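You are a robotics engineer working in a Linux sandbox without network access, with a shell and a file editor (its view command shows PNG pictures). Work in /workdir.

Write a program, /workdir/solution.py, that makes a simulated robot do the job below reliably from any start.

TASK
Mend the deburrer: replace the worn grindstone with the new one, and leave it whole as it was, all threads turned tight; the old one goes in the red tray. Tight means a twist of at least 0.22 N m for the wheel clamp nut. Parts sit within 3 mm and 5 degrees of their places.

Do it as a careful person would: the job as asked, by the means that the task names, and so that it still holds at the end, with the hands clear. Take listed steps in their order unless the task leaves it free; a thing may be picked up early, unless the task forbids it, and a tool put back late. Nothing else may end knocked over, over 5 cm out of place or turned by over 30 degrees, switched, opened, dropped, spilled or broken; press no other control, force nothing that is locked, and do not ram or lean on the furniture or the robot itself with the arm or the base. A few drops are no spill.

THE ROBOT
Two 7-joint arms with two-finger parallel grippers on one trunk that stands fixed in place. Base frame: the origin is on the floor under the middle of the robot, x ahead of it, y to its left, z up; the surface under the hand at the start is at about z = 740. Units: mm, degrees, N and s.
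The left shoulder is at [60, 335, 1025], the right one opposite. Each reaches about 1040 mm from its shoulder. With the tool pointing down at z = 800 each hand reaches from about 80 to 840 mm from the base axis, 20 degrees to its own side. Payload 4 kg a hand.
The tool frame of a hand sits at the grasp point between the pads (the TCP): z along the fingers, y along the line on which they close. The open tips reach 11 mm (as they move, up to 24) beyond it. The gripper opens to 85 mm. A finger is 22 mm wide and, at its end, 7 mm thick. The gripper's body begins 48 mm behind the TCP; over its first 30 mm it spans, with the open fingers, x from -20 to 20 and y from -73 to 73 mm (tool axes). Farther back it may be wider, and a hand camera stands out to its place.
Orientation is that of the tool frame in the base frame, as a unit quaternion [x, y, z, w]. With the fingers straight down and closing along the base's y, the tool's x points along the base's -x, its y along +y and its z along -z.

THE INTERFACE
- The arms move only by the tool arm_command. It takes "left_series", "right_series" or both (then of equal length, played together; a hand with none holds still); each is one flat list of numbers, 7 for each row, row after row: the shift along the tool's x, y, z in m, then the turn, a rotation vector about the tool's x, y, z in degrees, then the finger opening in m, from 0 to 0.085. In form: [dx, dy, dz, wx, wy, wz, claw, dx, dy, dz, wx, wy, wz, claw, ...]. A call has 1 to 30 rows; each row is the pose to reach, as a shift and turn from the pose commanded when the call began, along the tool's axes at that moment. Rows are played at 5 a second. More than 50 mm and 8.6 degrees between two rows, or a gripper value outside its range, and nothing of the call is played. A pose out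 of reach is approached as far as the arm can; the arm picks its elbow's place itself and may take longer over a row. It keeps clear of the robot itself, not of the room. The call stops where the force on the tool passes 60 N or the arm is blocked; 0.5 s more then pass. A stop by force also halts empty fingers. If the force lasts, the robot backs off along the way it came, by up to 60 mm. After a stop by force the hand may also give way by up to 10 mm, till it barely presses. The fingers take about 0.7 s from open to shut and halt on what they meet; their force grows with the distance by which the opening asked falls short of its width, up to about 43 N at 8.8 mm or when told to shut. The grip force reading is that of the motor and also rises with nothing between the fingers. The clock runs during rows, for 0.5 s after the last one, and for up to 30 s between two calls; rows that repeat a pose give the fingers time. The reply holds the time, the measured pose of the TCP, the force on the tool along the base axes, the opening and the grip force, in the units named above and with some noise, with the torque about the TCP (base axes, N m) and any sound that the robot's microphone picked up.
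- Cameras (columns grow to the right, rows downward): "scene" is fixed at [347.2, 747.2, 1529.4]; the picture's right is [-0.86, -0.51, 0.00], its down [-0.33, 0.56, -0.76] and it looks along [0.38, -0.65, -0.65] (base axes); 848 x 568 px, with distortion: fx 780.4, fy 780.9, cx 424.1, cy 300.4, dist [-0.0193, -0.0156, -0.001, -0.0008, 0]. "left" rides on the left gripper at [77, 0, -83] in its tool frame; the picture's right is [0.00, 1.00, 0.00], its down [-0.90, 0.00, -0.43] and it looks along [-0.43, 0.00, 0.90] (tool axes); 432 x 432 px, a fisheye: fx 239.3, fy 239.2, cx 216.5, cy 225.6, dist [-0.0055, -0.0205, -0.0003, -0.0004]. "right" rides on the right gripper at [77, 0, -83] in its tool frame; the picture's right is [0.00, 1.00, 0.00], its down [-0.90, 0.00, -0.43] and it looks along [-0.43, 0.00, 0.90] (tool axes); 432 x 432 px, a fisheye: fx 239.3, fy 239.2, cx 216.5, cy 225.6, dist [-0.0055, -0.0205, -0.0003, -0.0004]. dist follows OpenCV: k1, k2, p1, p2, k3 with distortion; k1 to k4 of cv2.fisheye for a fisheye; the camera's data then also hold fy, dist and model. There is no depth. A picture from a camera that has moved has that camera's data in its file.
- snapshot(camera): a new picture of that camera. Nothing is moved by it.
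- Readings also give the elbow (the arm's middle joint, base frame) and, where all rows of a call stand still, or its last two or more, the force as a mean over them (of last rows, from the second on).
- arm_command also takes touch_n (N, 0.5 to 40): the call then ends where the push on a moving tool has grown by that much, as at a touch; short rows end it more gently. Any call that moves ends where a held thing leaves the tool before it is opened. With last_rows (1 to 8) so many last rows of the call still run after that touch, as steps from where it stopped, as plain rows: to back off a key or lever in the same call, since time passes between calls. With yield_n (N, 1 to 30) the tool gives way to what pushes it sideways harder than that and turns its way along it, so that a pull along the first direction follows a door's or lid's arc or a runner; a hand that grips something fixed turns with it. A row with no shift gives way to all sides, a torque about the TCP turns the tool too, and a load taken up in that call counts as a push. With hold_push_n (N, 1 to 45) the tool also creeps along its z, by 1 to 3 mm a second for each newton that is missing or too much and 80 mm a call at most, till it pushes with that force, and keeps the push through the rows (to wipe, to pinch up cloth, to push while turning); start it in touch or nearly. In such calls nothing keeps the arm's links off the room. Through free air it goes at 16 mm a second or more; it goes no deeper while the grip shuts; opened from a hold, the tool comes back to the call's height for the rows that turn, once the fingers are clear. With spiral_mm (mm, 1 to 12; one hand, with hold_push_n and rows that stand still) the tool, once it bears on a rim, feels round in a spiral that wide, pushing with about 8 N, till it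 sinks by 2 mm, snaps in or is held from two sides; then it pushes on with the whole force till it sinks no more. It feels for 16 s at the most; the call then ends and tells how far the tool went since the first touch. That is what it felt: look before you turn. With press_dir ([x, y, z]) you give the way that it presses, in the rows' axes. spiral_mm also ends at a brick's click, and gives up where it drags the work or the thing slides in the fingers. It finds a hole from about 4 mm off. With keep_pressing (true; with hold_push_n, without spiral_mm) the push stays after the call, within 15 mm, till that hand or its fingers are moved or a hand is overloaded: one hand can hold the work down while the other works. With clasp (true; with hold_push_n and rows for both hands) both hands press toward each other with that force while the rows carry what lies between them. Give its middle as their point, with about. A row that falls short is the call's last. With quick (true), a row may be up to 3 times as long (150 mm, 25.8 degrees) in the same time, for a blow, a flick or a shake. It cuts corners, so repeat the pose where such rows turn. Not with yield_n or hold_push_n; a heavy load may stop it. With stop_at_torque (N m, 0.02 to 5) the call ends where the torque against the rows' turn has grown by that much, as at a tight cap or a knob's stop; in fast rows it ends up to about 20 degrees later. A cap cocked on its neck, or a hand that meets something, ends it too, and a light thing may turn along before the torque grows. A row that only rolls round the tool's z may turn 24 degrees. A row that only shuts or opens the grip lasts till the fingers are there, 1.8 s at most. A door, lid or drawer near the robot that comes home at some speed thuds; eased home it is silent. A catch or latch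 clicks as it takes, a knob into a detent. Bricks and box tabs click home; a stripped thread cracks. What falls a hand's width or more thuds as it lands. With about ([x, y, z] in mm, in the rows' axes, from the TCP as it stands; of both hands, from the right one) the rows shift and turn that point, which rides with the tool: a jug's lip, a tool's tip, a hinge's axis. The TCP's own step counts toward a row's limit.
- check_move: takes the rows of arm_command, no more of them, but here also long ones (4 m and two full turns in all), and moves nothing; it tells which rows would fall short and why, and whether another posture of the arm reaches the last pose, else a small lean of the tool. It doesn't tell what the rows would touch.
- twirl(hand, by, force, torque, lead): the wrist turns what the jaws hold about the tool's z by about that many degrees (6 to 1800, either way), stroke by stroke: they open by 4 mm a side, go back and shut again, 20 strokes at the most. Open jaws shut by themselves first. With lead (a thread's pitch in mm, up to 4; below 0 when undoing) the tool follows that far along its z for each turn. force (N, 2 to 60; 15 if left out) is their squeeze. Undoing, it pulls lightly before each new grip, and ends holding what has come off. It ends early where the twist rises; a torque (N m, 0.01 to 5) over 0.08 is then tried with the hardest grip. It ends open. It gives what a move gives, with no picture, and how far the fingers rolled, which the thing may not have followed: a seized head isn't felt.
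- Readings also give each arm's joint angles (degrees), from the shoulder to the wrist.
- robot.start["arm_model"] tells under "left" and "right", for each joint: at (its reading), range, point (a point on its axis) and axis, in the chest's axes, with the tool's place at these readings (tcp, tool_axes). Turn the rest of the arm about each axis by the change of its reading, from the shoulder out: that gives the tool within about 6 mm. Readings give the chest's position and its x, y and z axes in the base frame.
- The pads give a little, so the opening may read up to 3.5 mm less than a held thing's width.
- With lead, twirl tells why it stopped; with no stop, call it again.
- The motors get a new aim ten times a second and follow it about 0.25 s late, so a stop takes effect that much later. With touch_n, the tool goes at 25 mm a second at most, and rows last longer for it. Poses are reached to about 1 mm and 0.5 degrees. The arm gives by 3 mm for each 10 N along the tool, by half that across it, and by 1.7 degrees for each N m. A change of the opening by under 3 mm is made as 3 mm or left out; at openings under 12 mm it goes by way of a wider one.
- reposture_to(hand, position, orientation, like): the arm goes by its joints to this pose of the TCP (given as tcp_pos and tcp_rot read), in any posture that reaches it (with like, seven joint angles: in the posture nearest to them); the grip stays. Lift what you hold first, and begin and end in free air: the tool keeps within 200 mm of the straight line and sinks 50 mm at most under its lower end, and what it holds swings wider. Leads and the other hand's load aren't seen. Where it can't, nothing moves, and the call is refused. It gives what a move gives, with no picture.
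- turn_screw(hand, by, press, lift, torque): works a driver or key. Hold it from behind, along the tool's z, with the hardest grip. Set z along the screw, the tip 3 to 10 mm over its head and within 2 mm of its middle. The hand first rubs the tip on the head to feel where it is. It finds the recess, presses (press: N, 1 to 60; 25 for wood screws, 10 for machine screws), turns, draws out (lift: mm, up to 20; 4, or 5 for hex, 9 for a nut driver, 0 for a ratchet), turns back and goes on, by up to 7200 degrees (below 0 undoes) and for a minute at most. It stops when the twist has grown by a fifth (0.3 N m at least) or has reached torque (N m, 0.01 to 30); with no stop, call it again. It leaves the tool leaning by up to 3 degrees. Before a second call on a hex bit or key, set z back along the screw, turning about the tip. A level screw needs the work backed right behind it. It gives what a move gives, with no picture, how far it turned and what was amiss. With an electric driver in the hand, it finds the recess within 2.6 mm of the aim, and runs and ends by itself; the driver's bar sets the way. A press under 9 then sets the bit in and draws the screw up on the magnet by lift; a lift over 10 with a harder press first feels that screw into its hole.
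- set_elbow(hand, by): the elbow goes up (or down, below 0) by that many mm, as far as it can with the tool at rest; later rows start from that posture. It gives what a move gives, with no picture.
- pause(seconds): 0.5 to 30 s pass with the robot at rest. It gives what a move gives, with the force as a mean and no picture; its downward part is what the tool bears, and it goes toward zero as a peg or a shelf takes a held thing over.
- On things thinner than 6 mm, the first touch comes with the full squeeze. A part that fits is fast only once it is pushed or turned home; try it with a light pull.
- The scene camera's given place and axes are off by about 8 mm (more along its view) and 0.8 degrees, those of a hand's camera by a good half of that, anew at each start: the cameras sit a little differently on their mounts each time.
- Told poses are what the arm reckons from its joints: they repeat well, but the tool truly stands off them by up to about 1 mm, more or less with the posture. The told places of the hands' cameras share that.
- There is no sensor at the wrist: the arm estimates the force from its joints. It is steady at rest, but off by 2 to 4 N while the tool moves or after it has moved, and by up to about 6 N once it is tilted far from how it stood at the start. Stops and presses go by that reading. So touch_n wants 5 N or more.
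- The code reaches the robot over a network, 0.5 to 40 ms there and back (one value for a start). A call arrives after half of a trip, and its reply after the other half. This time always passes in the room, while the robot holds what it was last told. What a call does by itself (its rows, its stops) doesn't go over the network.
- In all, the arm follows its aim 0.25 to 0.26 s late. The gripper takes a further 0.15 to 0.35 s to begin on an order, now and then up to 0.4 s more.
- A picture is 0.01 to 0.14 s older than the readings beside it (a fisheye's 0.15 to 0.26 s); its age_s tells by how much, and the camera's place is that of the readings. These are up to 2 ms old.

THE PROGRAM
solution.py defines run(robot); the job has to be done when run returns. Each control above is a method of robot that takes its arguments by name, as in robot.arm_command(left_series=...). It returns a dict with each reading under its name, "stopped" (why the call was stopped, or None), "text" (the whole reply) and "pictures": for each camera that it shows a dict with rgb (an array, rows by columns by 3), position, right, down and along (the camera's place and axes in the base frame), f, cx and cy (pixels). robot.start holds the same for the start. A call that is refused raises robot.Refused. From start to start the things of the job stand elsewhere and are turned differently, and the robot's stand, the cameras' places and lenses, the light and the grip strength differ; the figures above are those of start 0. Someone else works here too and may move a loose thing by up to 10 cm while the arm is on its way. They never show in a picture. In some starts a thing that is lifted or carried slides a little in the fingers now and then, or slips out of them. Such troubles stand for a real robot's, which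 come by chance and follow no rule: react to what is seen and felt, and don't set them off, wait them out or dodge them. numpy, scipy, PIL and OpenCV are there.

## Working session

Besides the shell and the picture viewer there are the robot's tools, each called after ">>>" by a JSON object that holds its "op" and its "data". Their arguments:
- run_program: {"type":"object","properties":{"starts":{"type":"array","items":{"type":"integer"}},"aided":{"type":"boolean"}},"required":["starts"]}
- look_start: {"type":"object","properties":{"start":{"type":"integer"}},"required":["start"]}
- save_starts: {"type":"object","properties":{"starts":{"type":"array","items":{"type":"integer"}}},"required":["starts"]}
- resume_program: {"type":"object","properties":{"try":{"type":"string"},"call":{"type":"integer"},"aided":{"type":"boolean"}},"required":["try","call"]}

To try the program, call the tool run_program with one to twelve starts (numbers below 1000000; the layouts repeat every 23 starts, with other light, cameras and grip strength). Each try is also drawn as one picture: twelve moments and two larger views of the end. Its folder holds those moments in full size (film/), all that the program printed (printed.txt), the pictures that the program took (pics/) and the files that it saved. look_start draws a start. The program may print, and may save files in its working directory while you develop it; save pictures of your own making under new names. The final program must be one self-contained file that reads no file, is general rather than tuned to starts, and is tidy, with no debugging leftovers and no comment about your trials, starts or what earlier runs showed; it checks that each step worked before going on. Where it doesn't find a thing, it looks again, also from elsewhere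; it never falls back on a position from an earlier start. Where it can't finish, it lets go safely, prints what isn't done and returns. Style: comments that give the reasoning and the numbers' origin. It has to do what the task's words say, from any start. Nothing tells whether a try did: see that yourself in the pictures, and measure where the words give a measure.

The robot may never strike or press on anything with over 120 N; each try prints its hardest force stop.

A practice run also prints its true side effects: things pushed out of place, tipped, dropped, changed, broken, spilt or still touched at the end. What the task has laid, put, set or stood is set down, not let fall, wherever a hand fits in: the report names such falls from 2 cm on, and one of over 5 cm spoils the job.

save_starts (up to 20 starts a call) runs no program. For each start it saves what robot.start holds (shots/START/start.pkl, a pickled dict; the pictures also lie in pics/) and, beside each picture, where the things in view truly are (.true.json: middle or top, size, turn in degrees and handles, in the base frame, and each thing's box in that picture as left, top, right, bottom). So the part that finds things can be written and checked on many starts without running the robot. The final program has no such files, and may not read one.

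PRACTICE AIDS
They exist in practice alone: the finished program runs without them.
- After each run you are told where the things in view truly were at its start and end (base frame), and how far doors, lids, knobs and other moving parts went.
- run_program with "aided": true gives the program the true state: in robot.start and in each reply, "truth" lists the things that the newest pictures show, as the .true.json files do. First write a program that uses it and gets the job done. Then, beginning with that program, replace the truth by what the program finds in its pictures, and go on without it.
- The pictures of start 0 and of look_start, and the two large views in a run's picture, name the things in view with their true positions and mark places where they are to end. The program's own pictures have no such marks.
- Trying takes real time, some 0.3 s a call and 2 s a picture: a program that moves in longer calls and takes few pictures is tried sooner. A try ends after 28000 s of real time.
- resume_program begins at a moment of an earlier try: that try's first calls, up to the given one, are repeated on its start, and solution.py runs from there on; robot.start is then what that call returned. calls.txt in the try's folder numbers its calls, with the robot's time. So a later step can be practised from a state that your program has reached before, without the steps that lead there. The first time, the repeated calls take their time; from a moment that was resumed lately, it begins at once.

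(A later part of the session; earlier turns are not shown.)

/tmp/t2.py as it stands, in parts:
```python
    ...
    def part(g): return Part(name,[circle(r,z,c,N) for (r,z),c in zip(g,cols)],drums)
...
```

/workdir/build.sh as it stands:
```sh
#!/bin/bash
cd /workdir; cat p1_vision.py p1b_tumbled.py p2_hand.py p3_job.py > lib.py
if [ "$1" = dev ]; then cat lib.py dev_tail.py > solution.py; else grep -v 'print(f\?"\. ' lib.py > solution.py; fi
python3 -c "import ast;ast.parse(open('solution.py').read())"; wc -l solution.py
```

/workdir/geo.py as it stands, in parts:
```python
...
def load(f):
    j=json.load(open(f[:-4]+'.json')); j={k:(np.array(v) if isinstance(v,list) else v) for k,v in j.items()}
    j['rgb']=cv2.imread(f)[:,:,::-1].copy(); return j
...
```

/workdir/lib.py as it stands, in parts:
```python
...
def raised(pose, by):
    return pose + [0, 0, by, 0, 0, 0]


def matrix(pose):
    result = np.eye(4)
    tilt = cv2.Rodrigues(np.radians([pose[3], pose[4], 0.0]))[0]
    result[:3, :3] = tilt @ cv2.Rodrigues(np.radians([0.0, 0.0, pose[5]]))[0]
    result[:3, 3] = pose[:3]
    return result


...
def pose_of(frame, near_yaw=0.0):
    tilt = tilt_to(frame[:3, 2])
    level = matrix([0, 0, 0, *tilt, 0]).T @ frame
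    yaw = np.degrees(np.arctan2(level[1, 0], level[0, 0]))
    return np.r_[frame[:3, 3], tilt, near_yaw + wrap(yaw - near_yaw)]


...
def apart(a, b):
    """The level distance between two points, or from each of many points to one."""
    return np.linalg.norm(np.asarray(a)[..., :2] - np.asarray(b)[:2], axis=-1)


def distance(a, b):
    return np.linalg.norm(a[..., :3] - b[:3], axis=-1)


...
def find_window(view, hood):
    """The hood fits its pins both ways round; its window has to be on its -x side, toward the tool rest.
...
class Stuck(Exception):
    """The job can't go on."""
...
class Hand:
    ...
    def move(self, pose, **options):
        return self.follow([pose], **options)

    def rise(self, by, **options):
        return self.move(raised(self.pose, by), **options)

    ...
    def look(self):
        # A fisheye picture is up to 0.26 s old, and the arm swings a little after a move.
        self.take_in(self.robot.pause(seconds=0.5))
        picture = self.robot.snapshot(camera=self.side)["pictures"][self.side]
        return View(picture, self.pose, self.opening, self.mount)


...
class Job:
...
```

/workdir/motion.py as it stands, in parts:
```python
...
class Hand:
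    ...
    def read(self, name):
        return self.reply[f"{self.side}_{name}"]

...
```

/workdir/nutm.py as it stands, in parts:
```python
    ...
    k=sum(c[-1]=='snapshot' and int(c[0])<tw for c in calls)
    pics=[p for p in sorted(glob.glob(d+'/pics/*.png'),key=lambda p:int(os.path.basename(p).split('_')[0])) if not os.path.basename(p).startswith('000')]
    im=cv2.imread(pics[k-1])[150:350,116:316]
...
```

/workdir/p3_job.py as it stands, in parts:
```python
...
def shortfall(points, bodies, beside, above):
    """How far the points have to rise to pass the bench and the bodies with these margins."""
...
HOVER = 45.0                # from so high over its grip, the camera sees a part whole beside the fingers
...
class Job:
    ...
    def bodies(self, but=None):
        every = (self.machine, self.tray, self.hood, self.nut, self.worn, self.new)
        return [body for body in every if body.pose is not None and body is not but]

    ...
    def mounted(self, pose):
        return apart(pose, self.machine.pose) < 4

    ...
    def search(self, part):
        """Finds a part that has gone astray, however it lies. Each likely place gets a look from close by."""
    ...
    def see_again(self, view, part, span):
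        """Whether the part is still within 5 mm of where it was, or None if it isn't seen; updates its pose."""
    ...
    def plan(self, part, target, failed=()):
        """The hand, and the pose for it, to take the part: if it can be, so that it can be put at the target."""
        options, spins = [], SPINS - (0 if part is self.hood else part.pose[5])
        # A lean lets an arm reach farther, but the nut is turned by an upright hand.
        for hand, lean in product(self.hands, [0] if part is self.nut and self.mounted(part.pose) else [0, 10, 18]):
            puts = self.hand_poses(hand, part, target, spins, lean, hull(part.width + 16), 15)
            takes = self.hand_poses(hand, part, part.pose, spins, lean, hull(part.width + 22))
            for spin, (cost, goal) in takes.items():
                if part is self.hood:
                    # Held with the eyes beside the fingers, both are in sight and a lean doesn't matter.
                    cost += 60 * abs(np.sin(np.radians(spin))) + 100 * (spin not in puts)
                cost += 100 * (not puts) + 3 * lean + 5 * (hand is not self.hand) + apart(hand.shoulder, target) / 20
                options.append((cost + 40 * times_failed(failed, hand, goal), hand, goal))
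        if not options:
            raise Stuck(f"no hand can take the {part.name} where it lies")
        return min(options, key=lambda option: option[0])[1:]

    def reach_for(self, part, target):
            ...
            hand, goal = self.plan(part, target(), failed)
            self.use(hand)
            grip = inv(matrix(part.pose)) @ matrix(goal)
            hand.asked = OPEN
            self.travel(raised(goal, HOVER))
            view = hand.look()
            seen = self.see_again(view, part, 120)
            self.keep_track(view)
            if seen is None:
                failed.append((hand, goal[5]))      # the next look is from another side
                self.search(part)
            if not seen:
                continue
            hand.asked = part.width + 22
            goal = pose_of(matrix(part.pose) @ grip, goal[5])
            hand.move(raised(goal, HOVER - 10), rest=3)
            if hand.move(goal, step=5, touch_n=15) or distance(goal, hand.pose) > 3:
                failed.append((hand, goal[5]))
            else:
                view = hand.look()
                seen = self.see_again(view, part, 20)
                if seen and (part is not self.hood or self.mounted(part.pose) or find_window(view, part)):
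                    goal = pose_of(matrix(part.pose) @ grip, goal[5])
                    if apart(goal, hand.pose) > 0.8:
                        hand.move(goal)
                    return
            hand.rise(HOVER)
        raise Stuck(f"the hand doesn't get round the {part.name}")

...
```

View /tmp/a.png

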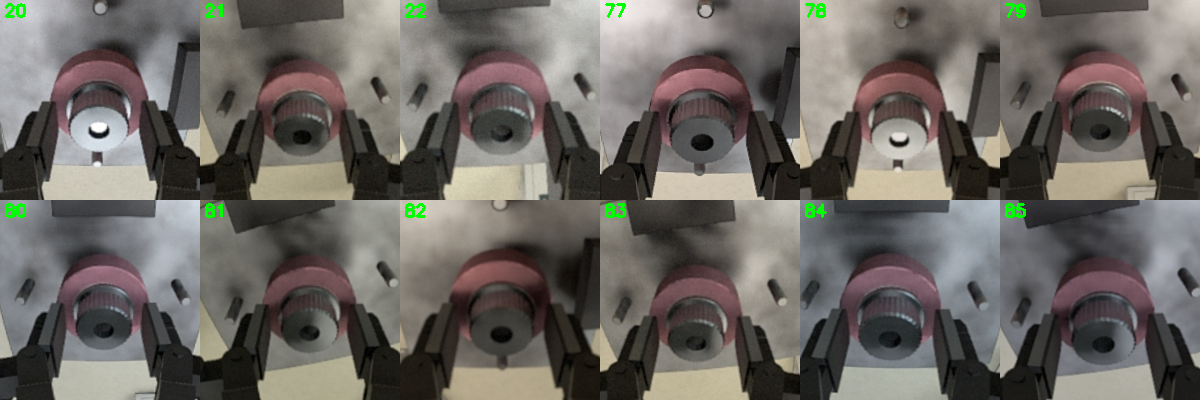

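>>> {"op": "run_program", "data": {"starts": [79,77,20], "aided": true}}

```text
start 79: the program ran to its end; ended at 647 s after 356 calls; force stops 0; side effects: none; picture: runs/033_start79/film.png
truly, at the start (base frame, mm): grindstone middle [596.0, 270.0, 750.0], turned -12.0 degrees; wheel hood middle [655.0, 10.0, 853.0], turned -90.0 degrees; wheel clamp nut middle [655.0, 10.0, 854.0], turned -90.0 degrees; worn grindstone middle [655.0, 10.0, 834.0], turned -90.0 degrees; red tray top [650.0, -230.0, 744.0], turned -90.0 degrees
truly, at the end (base frame, mm): grindstone middle [655.0, 10.0, 834.0], turned 18.0 degrees; wheel hood middle [656.0, 9.0, 853.0], turned -90.0 degrees; wheel clamp nut middle [655.0, 10.0, 854.0], turned -114.0 degrees; worn grindstone middle [650.0, -232.0, 754.0], turned -75.0 degrees; red tray top [650.0, -230.0, 744.0], turned -90.0 degrees; red tray middle [650.0, -230.0, 755.0], turned -90.0 degrees
356 The deburrer has its new stone and is whole again; the worn stone lies in the tray.

start 77: the program ran to its end; ended at 628 s after 349 calls; force stops 0; side effects: none; picture: runs/033_start77/film.png
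truly, at the start (base frame, mm): grindstone middle [695.0, 130.0, 750.0], turned -73.0 degrees; wheel hood middle [655.0, -40.0, 853.0], turned -90.0 degrees; wheel clamp nut middle [655.0, -40.0, 854.0], turned -90.0 degrees; worn grindstone middle [655.0, -40.0, 834.0], turned -90.0 degrees; red tray top [650.0, -280.0, 744.0], turned -90.0 degrees; red tray middle [650.0, -280.0, 755.0], turned -90.0 degrees
truly, at the end (base frame, mm): grindstone middle [655.0, -40.0, 834.0], turned -150.0 degrees; wheel hood middle [656.0, -41.0, 853.0], turned -90.0 degrees; wheel clamp nut middle [655.0, -40.0, 854.0], turned -105.0 degrees; worn grindstone middle [651.0, -282.0, 754.0], turned -75.0 degrees; red tray top [650.0, -280.0, 744.0], turned -90.0 degrees; red tray middle [650.0, -280.0, 755.0], turned -90.0 degrees
349 The deburrer has its new stone and is whole again; the worn stone lies in the tray.

start 20: the program ran to its end; ended at 629 s after 360 calls; force stops 0; side effects: none; picture: runs/033_start20/film.png
truly, at the start (base frame, mm): grindstone middle [600.0, 112.0, 750.0], turned 52.0 degrees; wheel hood middle [655.0, -40.0, 853.0], turned -90.0 degrees; wheel clamp nut middle [655.0, -40.0, 854.0], turned -90.0 degrees; worn grindstone middle [655.0, -40.0, 834.0], turned -90.0 degrees; red tray top [650.0, -280.0, 744.0], turned -90.0 degrees
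truly, at the end (base frame, mm): grindstone middle [655.0, -40.0, 834.0], turned 51.0 degrees; wheel hood middle [656.0, -40.0, 853.0], turned -90.0 degrees; worn grindstone middle [651.0, -283.0, 754.0], turned -75.0 degrees; red tray top [650.0, -280.0, 744.0], turned -90.0 degrees; red tray middle [650.0, -280.0, 755.0], turned -90.0 degrees
360 The deburrer has its new stone and is whole again; the worn stone lies in the tray.
```

```bash
cd /workdir && cp final_v5.py solution.py && python3 - <<'EOF'
import pickle,glob,numpy as np
for d in sorted(glob.glob('runs/033_*'))+sorted(glob.glob('runs/031_*')):
    st,log=pickle.load(open(d+'/log.pkl','rb'))
    tq=[]
    for n,name,kw,rep in log:
        if name=='arm_command':
            s='left' if 'left_series' in kw else 'right'; r=kw[s+'_series']
            if r[-2]>200 and r[-1]==0: tq.append(round(rep[s+'_wrist_torque'][2],2))
    print(d[5:],tq)
EOF
grep -h " twirl " runs/033_*/log.txt | sed 's/|.*//' | cut -c1-520; grep -B14 -A2 " twirl " runs/033_start20/log.txt | sed 's/|.*//' | cut -c1-140 | head -24; sed -n 195,345p runs/032_start79/calls.txt | awk '{printf "%s:%s%s ", $1, substr($4,1,1), ($4=="snapshot"? "@"$2:"")}' | tr ' ' '\n' | grep -v ':p' | tr '\n' ' '
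```

```text
033_start20 [-0.02, -0.28, -0.08, -0.23, -0.02, -0.14, -0.16, -0.01, 0.13]
033_start77 [0.05, 0.02, 0.04, 0.01, 0.01, 0.14, -0.08, -0.15, -0.22]
033_start79 [0.09, 0.24, 0.1, 0.27, 0.1, 0.2, 0.08, 0.05, 0.04]
031_start241 [0.11, 0.1, 0.02, 0.0, 0.05, 0.07, 0.04, -0.05, 0.21]
031_start247 [-0.11, 0.01, 0.02, -0.1, -0.06, -0.07, -0.21, -0.15, 0.11]
031_start259 [-0.01, 0.03, -0.08, -0.04, -0.1, 0.15, -0.04, 0.19, -0.14]
031_start269 [0.2, -0.01, 0.09, 0.04, 0.07, 0.12, 0.14, -0.01, 0.18]
031_start313 [-0.08, -0.05, -0.01, 0.02, 0.11, -0.03, -0.07, 0.08, 0.08, 0.06]
031_start331 [-0.01, 0.0, 0.15, 0.04, 0.09, 0.21, -0.11, 0.22, 0.29]
031_start332 [-0.05, 0.02, 0.09, 0.09, -0.02, -0.15, 0.21, 0.13, 0.24]
031_start76 [0.09, -0.11, 0.11, -0.02, 0.15, 0.22, 0.15, 0.08, -0.01]
328 582.6 twirl r [656.2, -40.7, 872.9] [0.0, -0.1, -168.4] F[0.6, 0.5, -0.3] w45.6 e[401, -214, 1243] j7=-21.5 {'by': 45, 'force': 25, 'torque': 0.3} ['fingers rolled: 10.0', 'strokes: 2', 'stopped: the twist at the wrist rose to the torque asked for'] 
318 582.1 twirl r [654.8, -40.5, 873.7] [-0.2, 0.2, -152.5] F[-1.6, -0.1, -0.7] w44.4 e[406, -221, 1239] j7=-7.3 {'by': 45, 'force': 25, 'torque': 0.3} ['fingers rolled: 0.0', 'strokes: 2', 'stopped: the twist at the wrist rose to the torque asked for'] 
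323 585.6 twirl l [654.9, 9.6, 872.6] [-0.0, 0.2, 97.5] F[-0.4, 3.3, 0.2] w45.2 e[362, 115, 1224] j7=63.8 {'by': 45, 'force': 25, 'torque': 0.3} ['fingers rolled: 45.0', 'strokes: 2'] 
325 600.4 twirl l [654.9, 10.4, 873.9] [-0.0, -0.2, 79.5] F[0.8, 2.3, 0.5] w45.5 e[364, 122, 1228] j7=80.5 {'by': 45, 'force': 25, 'torque': 0.3} ['fingers rolled: 14.0', 'strokes: 2', 'stopped: the twist at the wrist rose to the torque asked for'] 
315 551.2 arm_c r [656.0, -41.3, 872.6] [-0.1, 0.2, 1.4] F[0.2, 0.6, 0.1] w44.5 e[435, -263, 1203] j7=137.3   
316 552.4 arm_c r [655.4, -39.6, 873.6] [-0.1, 0.2, 1.4] F[-0.1, 0.0, -0.3] w44.5 e[435, -261, 1204] j7=137.1   
317 553.5 arm_c r [655.9, -40.5, 872.6] [0.2, -0.3, 1.3] F[0.1, 0.6, -0.6] w44.5 e[434, -265, 1206] j7=136.8   
318 555.4 arm_c r [654.7, -41.0, 872.8] [0.1, -0.2, 1.3] F[-1.2, 0.8, -0.1] w28.9 e[434, -265, 1206] j7=136.7   
319 556.3 arm_c r [654.7, -41.0, 872.8] [0.1, -0.3, 1.3] F[-0.5, 0.4, 2.1] w28.9 e[434, -265, 1206] j7=136.6   
320 561.5 arm_c r [655.3, -40.0, 871.9] [0.1, -0.1, 91.5] F[-1.9, 2.9, 2.1] w30.0 e[343, -73, 1201] j7=-93.6   
321 563.0 arm_c r [656.0, -40.9, 871.9] [0.1, -0.1, 90.9] F[-0.8, 0.2, 1.1] w44.1 e[343, -73, 1201] j7=-94.0   
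323 snap right 
>> . machine 0.81 [ 0.11  0.06  0.    0.    0.   -0.1 ]
>> . on spindle nut 0.77 0.51 843.7 True
324 566.6 arm_c r [655.2, -41.2, 871.1] [0.1, -0.2, -153.4] F[0.0, 0.9, -0.3] w44.1 e[404, -221, 1242] j7=-7.9   
325 567.7 arm_c r [655.8, -39.8, 873.2] [0.1, -0.2, -153.4] F[-0.4, 0.3, -1.1] w44.1 e[403, -220, 1242] j7=-7.9   
326 568.8 arm_c r [655.0, -41.1, 873.2] [-0.2, 0.3, -153.4] F[-0.1, 1.9, -1.3] w44.1 e[405, -219, 1240] j7=-7.7   
327 569.9 arm_c r [655.9, -40.6, 873.1] [0.1, -0.2, -153.4] F[0.1, 1.0, -1.3] w44.1 e[404, -221, 1242] j7=-7.8   
328 582.6 twirl r [656.2, -40.7, 872.9] [0.0, -0.1, -168.4] F[0.6, 0.5, -0.3] w45.6 e[401, -214, 1243] j7=-21.5 {'by': 45, 'force': 25, 'tor
329 583.7 arm_c r [656.2, -40.9, 918.1] [0.0, -0.1, -168.4] F[0.8, 1.1, 0.3] w45.6 e[394, -213, 1253] j7=-20.5   
>> . done put the nut on and tighten it
195:a 197:s@337.1 198:a 200:s@340.6 201:a 202:a 204:s@347.5 205:a 207:s@352.4 208:a 210:s@357.0 211:a 213:s@370.0 214:a 216:s@375.0 217:a 219:s@379.8 220:a 222:s@386.1 223:a 224:a 226:s@390.9 227:a 228:a 230:s@395.2 231:a 232:a 234:s@399.8 235:a 236:a 238:s@404.0 239:a 240:a 242:s@408.9 243:a 244:a 246:s@413.1 247:a 248:a 250:s@417.8 251:a 252:a 254:s@422.0 255:a 256:a 258:s@426.9 259:a 260:a 262:s@431.2 263:a 264:a 266:s@436.1 267:a 268:a 270:s@440.4 271:a 272:a 274:s@445.1 275:a 276:a 278:s@449.3 279:a 280:a 282:s@453.9 283:a 284:a 286:s@458.1 287:a 288:a 290:s@463.0 291:a 292:a 294:s@467.3 295:a 296:a 298:s@472.2 299:a 300:a 302:s@476.4 303:a 305:s@482.0 306:a 308:s@486.8 309:a 311:s@491.4 312:a 314:s@504.6 315:a 317:s@509.4 318:a 320:s@514.3 321:a 323:s@520.5 324:a 325:a 327:s@525.3 328:a 330:s@528.1 331:a 333:s@531.6 334:a 336:s@536.0 337:a 339:s@538.4 340:a 341:a 342:a 344:s@546.2 345:a 
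```

```bash
cd /workdir; cat > pv2.py <<'EOF'
"""pv2.py RUN call... : montage of the snapshots at these call numbers, from pics/"""
import sys,glob,cv2,numpy as np,os
d='runs/'+sys.argv[1]
snaps=[int(l.split()[0]) for l in open(d+'/calls.txt') if l.strip().endswith('snapshot')]
pics=[p for p in sorted(glob.glob(d+'/pics/*.png'),key=lambda p:int(os.path.basename(p).split('_')[0])) if not os.path.basename(p).startswith('000')]
ims=[]
for a in sys.argv[2:]:
    k=next(i for i,n in enumerate(snaps) if n>=int(a))
    im=(255*(cv2.imread(pics[k])/255)**.75).astype(np.uint8).copy(); cv2.putText(im,str(snaps[k]),(4,16),0,0.5,(0,255,0),1); ims.append(im); print(snaps[k],pics[k])
c=3 if len(ims)!=4 else 2
while len(ims)%c and len(ims)>c: ims.append(ims[0]*0)
cv2.imwrite('/tmp/a.png',np.vstack([np.hstack(ims[i:i+c]) for i in range(0,len(ims),c)]))
EOF
python3 pv2.py 032_start79 222 226 230 298 302 327
```

```text
222 runs/032_start79/pics/261_left.png
226 runs/032_start79/pics/266_left.png
230 runs/032_start79/pics/270_left.png
298 runs/032_start79/pics/341_left.png
302 runs/032_start79/pics/345_left.png
327 runs/032_start79/pics/372_left.png
```

View /tmp/a.png

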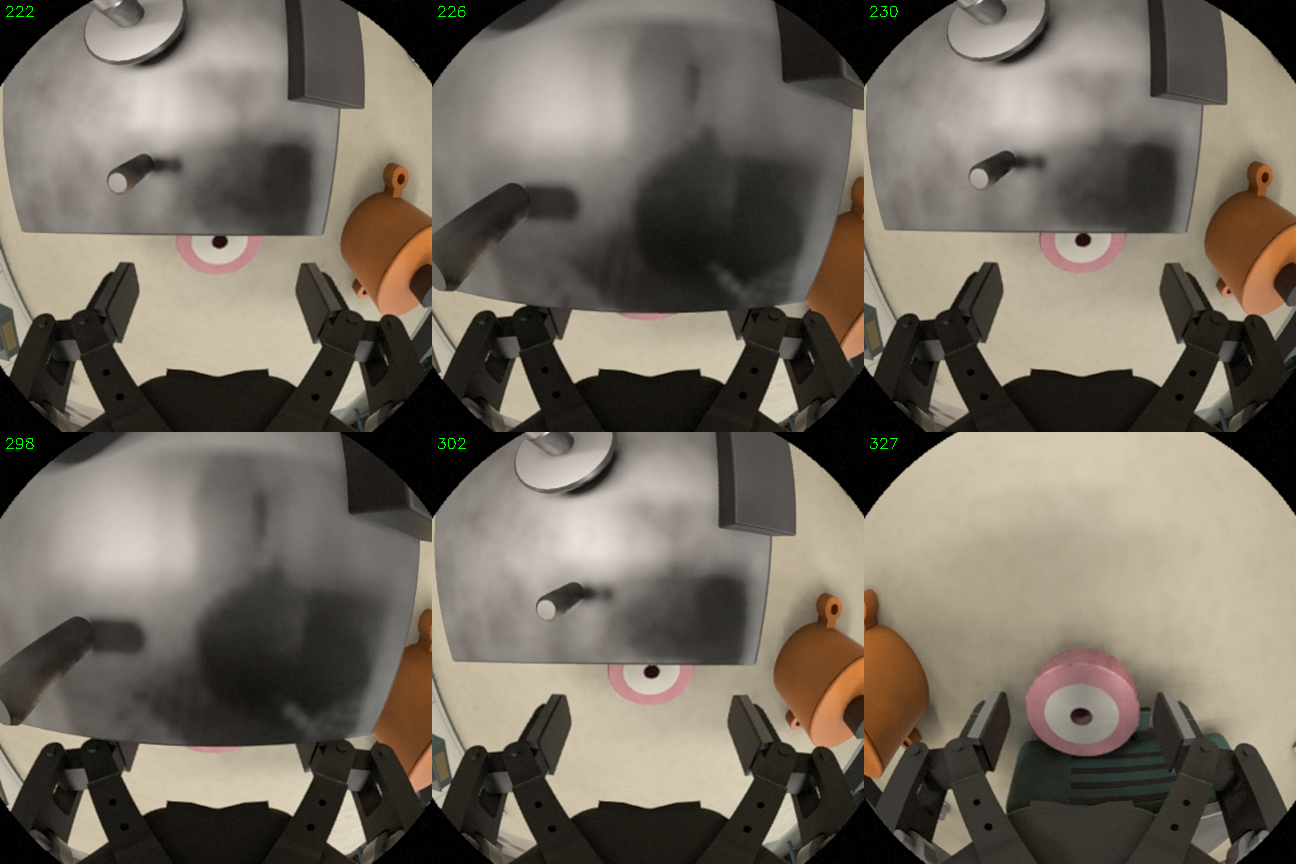

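```bash
cd /workdir && cat > tight.py <<'EOF'
"""per run: how far the nut truly turned in each tightening stroke and each twirl (yaw modulo 360)"""
import pickle,glob,sys,numpy as np
for d in [d for p in sys.argv[1:] for d in sorted(glob.glob(f'runs/{p}*'))]:
    st,log=pickle.load(open(d+'/log.pkl','rb'))
    ev=[];yaw=None;pend=None;F=0
    for n,name,kw,rep in log:
        if name=='arm_command':
            s='left' if 'left_series' in kw else 'right'; r=kw[s+'_series']
            if r[-2]>200 and r[-1]==0: pend=('s',yaw); F=rep[s+'_finger_force']
        if name=='twirl': pend=('T',pend[1] if pend else yaw)
        if name=='snapshot':
            t=[t for t in rep.get('truth',[]) if t['name']=='wheel clamp nut']
            if t:
                yaw=t[0]['yaw']
                if pend and pend[1] is not None: ev.append(f"{pend[0]}{(pend[1]-yaw+20)%360-20:.0f}"); pend=None
    print(d[5:],f'F{F:.0f}',*ev)
EOF
python3 tight.py 021 025 031 033
```

```text
021_start58 F31 s270 s270 s271 s270 s270 s270 s270 s270 s17 T0
021_start59 F37 s272 s270 s270 s270 s270 s270 s270 s270 s16 T0
021_start60 F32 s270 s271 s272 s271 s272 s271 s271 s270 s9 T0
021_start61 F37 s270 s271 s270 s270 s270 s270 s271 s269 s17 T0
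021_start62 F38 s268 s271 s269 s270 s270 s270 s269 s270 s20 T0
021_start63 F33 s271 s270 s271 s270 s270 s270 s271 s269 s16 T0
021_start64 F40 s271 s272 s271 s270 s270 s271 s270 s270 s16 T0
021_start65 F44 s266 s269 s271 s269 s270 s269 s270 s271 s23 T0
021_start69 F42 s270 s271 s271 s271 s271 s271 s270 s270 s14 T0
021_start70 F0
021_start71 F39 s271 s270 s269 s269 s270 s270 s266 s269 s26 T0
021_start72 F34 s271 s270 s271 s270 s271 s269 s270 s270 s13 T0
025_start73 F40 s270 s271 s270 s271 s270 s270 s271 s270 s16 T0
025_start74 F29 s270 s270 s270 s271 s270 s270 s271 s270 s14 s1 T0
025_start75 F42 s270 s270 s271 s270 s271 s271 s273 s271 s13 T1
025_start76 F0
031_start241 F35 s270 s270 s270 s270 s270 s270 s270 s270 s17 T0
031_start247 F30 s266 s270 s269 s270 s270 s270 s270 s270 s23 T0
031_start259 F38 s271 s271 s270 s272 s272 s272 s270 s270 s11 T0
031_start269 F29 s269 s270 s270 s270 s269 s270 s270 s270 s19 T0
031_start313 F29 s270 s272 s272 s271 s271 s270 s271 s269 s11 s1 T0
031_start331 F34 s270 s271 s272 s271 s273 s270 s271 s270 s8 T0
031_start332 F43 s271 s271 s271 s271 s270 s270 s272 s271 s13 T0
031_start76 F28 s270 s271 s269 s270 s270 s270 s270 s270 s18 T0
033_start20 F32 s270 s270 s270 s270 s270 s270 s270 s270 s17 T0
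033_start77 F37 s270 s270 s270 s270 s270 s270 s271 s270 s15 T0
033_start79 F28 s270 s271 s270 s271 s270 s271 s271 s271 s12 T0
```

```bash
cd /workdir && python3 - <<'EOF'
p='/workdir/p3_job.py'; s=open(p).read()
old='''                cost += 100 * (not puts) + 3 * lean + 5 * (hand is not self.hand) + apart(hand.shoulder, target) / 20
'''
new='''                # The machine's plate can hide a part that lies close beside it.
                sight = np.linspace((matrix(goal) @ hand.mount)[:3, 3], part.middle, 16)[:13]
                cost += 60 * (shortfall(sight, self.bodies(part), 5, 5) > 0)
                cost += 100 * (not puts) + 3 * lean + 5 * (hand is not self.hand) + apart(hand.shoulder, target) / 20
'''
assert old in s; s=s.replace(old,new)
old=s[s.index("            if seen is None:\n                failed.append"):s.index('''        raise Stuck(f"the hand doesn't get round''')]
new='''            if seen is None:
                failed.append((hand, goal[5]))      # the next try is from another side
                self.search(part)
            if not seen:
                continue
            hand.asked = part.width + 22
            goal = pose_of(matrix(part.pose) @ grip, goal[5])
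            hand.move(raised(goal, HOVER - 10), rest=3)
            blocked = hand.move(goal, step=5, touch_n=15) or distance(goal, hand.pose) > 3
            view = hand.look()
            seen = None if blocked else self.see_again(view, part, 20)
            if seen and (part is not self.hood or self.mounted(part.pose) or find_window(view, part)):
                goal = pose_of(matrix(part.pose) @ grip, goal[5])
                if apart(goal, hand.pose) > 0.8:
                    hand.move(goal)
                return
            if seen is None:
                failed.append((hand, goal[5]))
            hand.rise(HOVER)
'''
print(old)
s=s.replace(old,new)
open(p,'w').write(s)
EOF
./build.sh dev; cat dropper.py; cat t19.py | head -50
```

```text
            if seen is None:
                failed.append((hand, goal[5]))      # the next look is from another side
                self.search(part)
            if not seen:
                continue
            hand.asked = part.width + 22
            goal = pose_of(matrix(part.pose) @ grip, goal[5])
            hand.move(raised(goal, HOVER - 10), rest=3)
            if hand.move(goal, step=5, touch_n=15) or distance(goal, hand.pose) > 3:
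                failed.append((hand, goal[5]))
            else:
                view = hand.look()
                seen = self.see_again(view, part, 20)
                if seen and (part is not self.hood or self.mounted(part.pose) or find_window(view, part)):
                    goal = pose_of(matrix(part.pose) @ grip, goal[5])
                    if apart(goal, hand.pose) > 0.8:
                        hand.move(goal)
                    return
            hand.rise(HOVER)

1604 solution.py

def drop(job, part, rng):
    """dev: takes the part and lets it fall some odd way"""
    hand = job.hand
    m, t = job.machine.pose, job.tray.pose
    spot = job.free_spot(part)
    if part is job.hood:
        kind = rng.choice(["none", "pins", "pins"])
        if kind == "none": return
    elif part is job.nut:
        kind = rng.choice(["side", "spindle", "spindle", "flip", "plate"])
    elif part is job.worn:
        kind = rng.choice(["rim", "rimin", "spindle"])
    else:
        kind = rng.choice(["rim", "spindle", "plate", "side"])
    if kind == "rim" and hand.side == "left": kind = "plate"
    tilt, xy, z = 0, spot[:2] - [20, 0], BENCH + 30
    if kind == "side": tilt, z = 58, BENCH + (70 if part is job.hood else 45)
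    if kind == "flip": tilt, z = 65, BENCH + rng.uniform(70, 110)
    if kind == "pins": xy, z, tilt = m[:2] + rng.uniform(-9, 9, 2), PLATE + 56, rng.uniform(0, 6)
    if kind == "plate": xy, z, tilt = m[:2] + [rng.uniform(-45, 45), rng.choice([-1, 1]) * rng.uniform(42, 60)], PLATE + 62, rng.uniform(0, 30)
    if kind == "spindle": xy, z = m[:2] + rng.uniform(8, 26) * heading(rng.uniform(0, 360)), PLATE + 58
    if kind == "rim": xy, z = t[:2] + [rng.uniform(-30, 30), 75 + rng.uniform(5, 14)], BENCH + 40
    if kind == "rimin": xy, z = t[:2] + [60 - rng.uniform(8, 16), rng.uniform(-30, 30)], BENCH + 40
    here = hand.pose.copy(); here[:3] += np.r_[xy, z] - part.pose[:3]; here[5] = np.clip(here[5], *(hand.middle_yaw(here) + np.array([-160, 160]))); job.travel(here)
    if tilt:
        way = heading(hand.bearing(xy) + 90 + (rng.uniform(-70, 70) if hand.side == 'left' else rng.uniform(-80, -10)))
        goal = hand.pose + [0, 0, 0, *(-tilt * way), 0]
        hand.move(goal, step=20)
    print("dropping", part.name, kind, round(tilt))
    hand.let_go(OPEN)
    hand.rise(40)
    hand.robot.pause(seconds=2)
    raise Slipped



_take = Job.take
def _take_and_drop(self, part, target):
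    _take(self, part, target)
    if not hasattr(self, "rng"):
        self.rng = np.random.default_rng(int(abs(self.hand.robot.start["left_tcp_pos"][0]) * 10)); self.dropped = set()
    if part.name not in self.dropped:
        self.dropped.add(part.name)
        drop(self, part, self.rng)
Job.take = _take_and_drop
Job.steps = lambda self, s=Job.steps: s(self)[:5]
from lib import *
import pickle,glob,sys
class R: start=pickle.load(open('shots/0/start.pkl','rb'))
def sets():
    for f in sorted(glob.glob('/tmp/far_*.pkl')):
        for run,n,name,around,span,t,V,B,grid,dist in pickle.load(open(f,'rb')):
            if name=='nut' and t['tilt']>5: yield run,n,name,around,span,t,V,B,grid,dist
for i,(run,n,name,around,span,t,V,B,grid,dist) in enumerate(sets()):
    if i%2!=int(sys.argv[1]): continue
    job=Job(R); views=[View(l,pose_of(h),o,m) for l,h,o,m in V]
    P={b.name:b for b in (job.machine,job.tray,job.hood,job.nut,job.worn,job.new)}
    for k,p in B.items(): P[k].pose=p
    job.bench=BenchMap.__new__(BenchMap); job.bench.grid,job.bench.distance=grid,dist
    part=P[name]; self=job
    taken = [(body.middle, 0.8 * body.width if body is not self.hood else 40) for body in self.bodies(part) if body.width]
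    def allowed(points):
        free = np.all([np.linalg.norm(points - middle, axis=1) > 0.7 * size for middle, size in taken], 0)
        return free & (self.bench.room(points) > 5 if self.bench else True)
    c=np.array(t['centre']); vis=sum(v.shows(c[None])[0] for v in views)
    out=f"{run[4:]} {n} {c} t{t['tilt']} v{vis}"
    if np.abs(c-around[:3])[:2].max()>span or not vis: print(out,'out'); continue
    for _ in range(4):
        score,part.pose=locate(views,part,around,span,job.floor_under,allowed)
        e=np.linalg.norm(part.middle-t['centre']); out+=f"|{score:.2f}"+('+' if e<18 else '')
        taken.append((part.middle,1.5*part.drums[0][1]))
        if e<18: break
    print(out)
```

```bash
cd /workdir && cat > dropper2.py <<'EOF'


# dev: lets each part go once per step, at a random point of its normal carry
_S = dict(armed=False, done=set(), step=0, rng=None)
_carry, _play, _bring = Job.carry, Hand.play, Job.bring
def _bring2(self, *a):
    _S['step'] += 1
    if _S['rng'] is None: _S['rng'] = np.random.default_rng(int(abs(self.hand.robot.start["left_tcp_pos"][0]) * 10))
    return _bring(self, *a)
def _carry2(self, target, height):
    _S['armed'] = _S['step'] not in _S['done']
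    try: return _carry(self, target, height)
    finally: _S['armed'] = False
def _play2(self, rows, **o):
    if not (_S['armed'] and self.load and len(rows) >= 35): return _play(self, rows, **o)
    _S['armed'] = False; _S['done'].add(_S['step'])
    r = np.array(rows, float).reshape(-1, 7); k = _S['rng'].integers(0, len(r) - 3)
    r = r[:k + 4]; r[k:, 6] = min(self.load.width + 40, 85) / 1000
    name = self.load.name
    try: _play(self, r.ravel(), **o)
    except Slipped: pass
    print("dropping", name, k, len(rows) // 7)
    self.load = None; self.asked = r[-1, 6] * 1000
    raise Slipped
Job.bring, Job.carry, Hand.play = _bring2, _carry2, _play2
EOF
./build.sh dev && cat lib.py dropper2.py dev_tail.py > solution.py
```

```text
1604 solution.py
```

>>> {"op": "run_program", "data": {"starts": [230,231,232,233,234,235,236,237], "aided": true}}

```text
start 230: the program ran to its end; ended at 29 s after 18 calls; force stops 0; side effects: none; picture: runs/034_start230/film.png
truly, at the start (base frame, mm): grindstone middle [669.0, 295.0, 750.0], turned 14.0 degrees; wheel hood middle [655.0, 10.0, 853.0], turned -90.0 degrees; wheel clamp nut middle [655.0, 10.0, 854.0], turned -90.0 degrees; worn grindstone middle [655.0, 10.0, 834.0], turned -90.0 degrees; red tray top [650.0, -230.0, 744.0], turned -90.0 degrees; red tray middle [650.0, -230.0, 755.0], turned -90.0 degrees
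truly, at the end (base frame, mm): grindstone middle [669.0, 295.0, 750.0], turned 14.0 degrees; wheel hood middle [655.0, 10.0, 853.0], turned -90.0 degrees; wheel clamp nut middle [655.0, 10.0, 854.0], turned -90.0 degrees; worn grindstone middle [655.0, 10.0, 834.0], turned -90.0 degrees; red tray top [650.0, -230.0, 744.0], turned -90.0 degrees
16 Stopped: Stuck('the deburrer is nowhere to be seen'). Not done: look the bench over, take the hood off, take the nut off, put the worn stone in the tray, fit the new stone, put the nut on and tighten it, put the hood back, check the tray and take the hands clear.

start 231: the program ran to its end; ended at 659 s after 319 calls; force stops 0; side effects: none; picture: runs/034_start231/film.png
truly, at the start (base frame, mm): grindstone middle [652.0, 229.0, 750.0], turned -43.0 degrees; wheel hood middle [655.0, 10.0, 853.0], turned -90.0 degrees; wheel clamp nut middle [655.0, 10.0, 854.0], turned -90.0 degrees; worn grindstone middle [655.0, 10.0, 834.0], turned -90.0 degrees; red tray top [650.0, -230.0, 744.0], turned -90.0 degrees; red tray middle [650.0, -230.0, 755.0], turned -90.0 degrees
truly, at the end (base frame, mm): grindstone middle [652.0, 229.0, 750.0], turned -43.0 degrees; wheel hood middle [488.0, 130.0, 783.0], turned -90.0 degrees; wheel clamp nut middle [455.0, -46.0, 750.0], turned -164.0 degrees; worn grindstone middle [869.0, 258.0, 750.0], turned -44.0 degrees; red tray top [650.0, -230.0, 744.0], turned -90.0 degrees
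64 dropping hood 8 18
64 The hood slipped; looking for it.
209 dropping nut 10 18
209 The nut slipped; looking for it.
267 dropping worn stone 1 22
267 The worn stone slipped; looking for it.
317 Stopped: Stuck('the worn stone is nowhere to be seen'). Not done: put the worn stone in the tray, fit the new stone, put the nut on and tighten it, put the hood back, check the tray and take the hands clear.

start 232: the program ran to its end; ended at 1386 s after 572 calls; force stops 0; side effects: edge nut on the floor; picture: runs/034_start232/film.png
truly, at the start (base frame, mm): grindstone middle [488.0, -77.0, 750.0], turned 170.0 degrees; wheel hood middle [655.0, -90.0, 853.0], turned -90.0 degrees; wheel clamp nut middle [655.0, -90.0, 854.0], turned -90.0 degrees; worn grindstone middle [655.0, -90.0, 834.0], turned -90.0 degrees; red tray top [650.0, -330.0, 744.0], turned -90.0 degrees; red tray middle [650.0, -330.0, 755.0], turned -90.0 degrees
truly, at the end (base frame, mm): grindstone middle [488.0, -77.0, 750.0], turned 170.0 degrees; wheel hood middle [519.0, 62.0, 783.0], turned -90.0 degrees; worn grindstone middle [655.0, -90.0, 834.0], turned -89.0 degrees; red tray top [650.0, -330.0, 744.0], turned -90.0 degrees; red tray middle [650.0, -330.0, 755.0], turned -90.0 degrees
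66 dropping hood 10 18
66 The hood slipped; looking for it.
215 dropping nut 1 20
215 The nut slipped; looking for it.
570 Stopped: Stuck('the nut is nowhere to be seen'). Not done: take the nut off, put the worn stone in the tray, fit the new stone, put the nut on and tighten it, put the hood back, check the tray and take the hands clear.

start 233: the program ran to its end; ended at 894 s after 468 calls; force stops 0; side effects: edge nut on the floor; picture: runs/034_start233/film.png
truly, at the start (base frame, mm): grindstone middle [561.0, 334.0, 750.0], turned -130.0 degrees; wheel hood middle [655.0, 60.0, 853.0], turned -90.0 degrees; wheel clamp nut middle [655.0, 60.0, 854.0], turned -90.0 degrees; worn grindstone middle [655.0, 60.0, 834.0], turned -90.0 degrees; red tray top [650.0, -180.0, 744.0], turned -90.0 degrees; red tray middle [650.0, -180.0, 755.0], turned -90.0 degrees
truly, at the end (base frame, mm): grindstone middle [655.0, 59.0, 834.0], turned -150.0 degrees; wheel hood middle [472.0, 148.0, 783.0], turned -90.0 degrees; worn grindstone middle [650.0, -180.0, 754.0], turned -29.0 degrees; red tray top [650.0, -180.0, 744.0], turned -90.0 degrees; red tray middle [650.0, -180.0, 755.0], turned -90.0 degrees
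64 dropping hood 1 17
64 The hood slipped; looking for it.
213 dropping nut 9 19
213 The nut slipped; looking for it.
271 dropping worn stone 9 21
271 The worn stone slipped; looking for it.
337 dropping new stone 14 22
337 The new stone slipped; looking for it.
428 dropping nut 9 18
428 The nut slipped; looking for it.
466 Stopped: Stuck("the left hand doesn't get to [ 650. -178.  970.]: stopped in row 7 (left hand): the arm was blocked (hand on the other arm); the commanded pose is now the measured one"). Not done: put the nut on and tighten it, put the hood back, check the tray and take the hands clear.

start 234: the program ran to its end; ended at 252 s after 106 calls; force stops 0; side effects: edge hood on the floor; picture: runs/034_start234/film.png
truly, at the start (base frame, mm): grindstone middle [683.0, 181.0, 750.0], turned 110.0 degrees; wheel hood middle [655.0, 10.0, 853.0], turned -90.0 degrees; wheel clamp nut middle [655.0, 10.0, 854.0], turned -90.0 degrees; worn grindstone middle [655.0, 10.0, 834.0], turned -90.0 degrees; red tray top [650.0, -230.0, 744.0], turned -90.0 degrees; red tray middle [650.0, -230.0, 755.0], turned -90.0 degrees
truly, at the end (base frame, mm): grindstone middle [683.0, 181.0, 750.0], turned 110.0 degrees; wheel hood middle [-464.0, 1021.0, 39.0], turned -141.0 degrees; wheel clamp nut middle [655.0, 10.0, 854.0], turned -90.0 degrees; worn grindstone middle [655.0, 10.0, 834.0], turned -90.0 degrees; red tray top [650.0, -230.0, 744.0], turned -90.0 degrees
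64 dropping hood 6 18
64 The hood slipped; looking for it.
104 Stopped: Stuck('the hood is nowhere to be seen'). Not done: take the hood off, take the nut off, put the worn stone in the tray, fit the new stone, put the nut on and tighten it, put the hood back, check the tray and take the hands clear.

start 235: the program ran to its end; ended at 275 s after 117 calls; force stops 0; side effects: edge hood on the floor; picture: runs/034_start235/film.png
truly, at the start (base frame, mm): grindstone middle [591.0, 231.0, 750.0], turned 175.0 degrees; wheel hood middle [655.0, -40.0, 853.0], turned -90.0 degrees; wheel clamp nut middle [655.0, -40.0, 854.0], turned -90.0 degrees; worn grindstone middle [655.0, -40.0, 834.0], turned -90.0 degrees; red tray top [650.0, -280.0, 744.0], turned -90.0 degrees; red tray middle [650.0, -280.0, 755.0], turned -90.0 degrees
truly, at the end (base frame, mm): grindstone middle [591.0, 231.0, 750.0], turned 175.0 degrees; wheel hood middle [496.0, -272.0, 39.0], turned 134.0 degrees; wheel clamp nut middle [655.0, -40.0, 854.0], turned -90.0 degrees; worn grindstone middle [655.0, -40.0, 834.0], turned -90.0 degrees; red tray top [650.0, -280.0, 744.0], turned -90.0 degrees; red tray middle [650.0, -280.0, 755.0], turned -90.0 degrees
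66 dropping hood 9 17
66 The hood slipped; looking for it.
115 Stopped: Stuck('the hood is nowhere to be seen'). Not done: take the hood off, take the nut off, put the worn stone in the tray, fit the new stone, put the nut on and tighten it, put the hood back, check the tray and take the hands clear.

start 236: the program ran to its end; ended at 622 s after 306 calls; force stops 0; side effects: none; picture: runs/034_start236/film.png
truly, at the start (base frame, mm): grindstone middle [478.0, 274.0, 750.0], turned -11.0 degrees; wheel hood middle [555.0, 10.0, 853.0], turned -90.0 degrees; worn grindstone middle [555.0, 10.0, 834.0], turned -90.0 degrees; red tray top [550.0, -230.0, 744.0], turned -90.0 degrees; red tray middle [550.0, -230.0, 755.0], turned -90.0 degrees; deburrer leaflet middle [788.0, 285.0, 873.0], turned -103.0 degrees
truly, at the end (base frame, mm): grindstone middle [479.0, 276.0, 750.0], turned -14.0 degrees; wheel hood middle [387.0, 130.0, 783.0], turned -90.0 degrees; wheel clamp nut middle [617.0, 36.0, 827.0], turned -3.0 degrees; worn grindstone middle [555.0, 10.0, 834.0], turned -90.0 degrees; red tray top [550.0, -230.0, 744.0], turned -90.0 degrees; red tray middle [550.0, -230.0, 755.0], turned -90.0 degrees; deburrer leaflet middle [788.0, 285.0, 873.0], turned -103.0 degrees
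64 dropping hood 4 18
64 The hood slipped; looking for it.
solution.py:517: RuntimeWarning: divide by zero encountered in divide
  x, y = runs[:2] - runs[2] * rays[:2] / rays[2]
solution.py:499: RuntimeWarning: divide by zero encountered in divide
  scale = (self.z - self.eye[2]) / rays[2]
solution.py:519: RuntimeWarning: invalid value encountered in subtract
  agreement = (cosine * (x * x - y * y) + sine * 2 * x * y) / (x * x + y * y + 0.05)
solution.py:519: RuntimeWarning: invalid value encountered in multiply
  agreement = (cosine * (x * x - y * y) + sine * 2 * x * y) / (x * x + y * y + 0.05)
133 The hood slipped; looking for it.
256 dropping nut 0 18
256 The nut slipped; looking for it.
304 Stopped: Stuck('no hand can take the nut as it lies'). Not done: take the nut off, put the worn stone in the tray, fit the new stone, put the nut on and tighten it, put the hood back, check the tray and take the hands clear.

start 237: the program ran to its end; ended at 1117 s after 589 calls; force stops 0; side effects: none; picture: runs/034_start237/film.png
truly, at the start (base frame, mm): grindstone middle [770.0, 212.0, 750.0], turned -175.0 degrees; wheel hood middle [655.0, 10.0, 853.0], turned -90.0 degrees; wheel clamp nut middle [655.0, 10.0, 854.0], turned -90.0 degrees; worn grindstone middle [655.0, 10.0, 834.0], turned -90.0 degrees; red tray top [650.0, -230.0, 744.0], turned -90.0 degrees; red tray middle [650.0, -230.0, 755.0], turned -90.0 degrees
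truly, at the end (base frame, mm): grindstone middle [655.0, 10.0, 834.0], turned -134.0 degrees; wheel hood middle [435.0, 72.0, 783.0], turned -95.0 degrees; wheel clamp nut middle [550.0, -162.0, 757.0], turned 143.0 degrees; worn grindstone middle [650.0, -231.0, 754.0], turned 144.0 degrees; red tray top [650.0, -231.0, 744.0], turned -90.0 degrees; red tray middle [650.0, -231.0, 755.0], turned -90.0 degrees
64 dropping hood 5 18
64 The hood slipped; looking for it.
210 dropping nut 6 17
210 The nut slipped; looking for it.
268 dropping worn stone 2 22
268 The worn stone slipped; looking for it.
342 The worn stone slipped; looking for it.
407 dropping new stone 13 20
407 The new stone slipped; looking for it.
471 The new stone slipped; looking for it.
533 The nut slipped; looking for it.
565 dropping nut 13 18
565 The nut slipped; looking for it.
587 Stopped: Stuck('no hand can take the nut as it lies'). Not done: put the nut on and tighten it, put the hood back, check the tray and take the hands clear.
```

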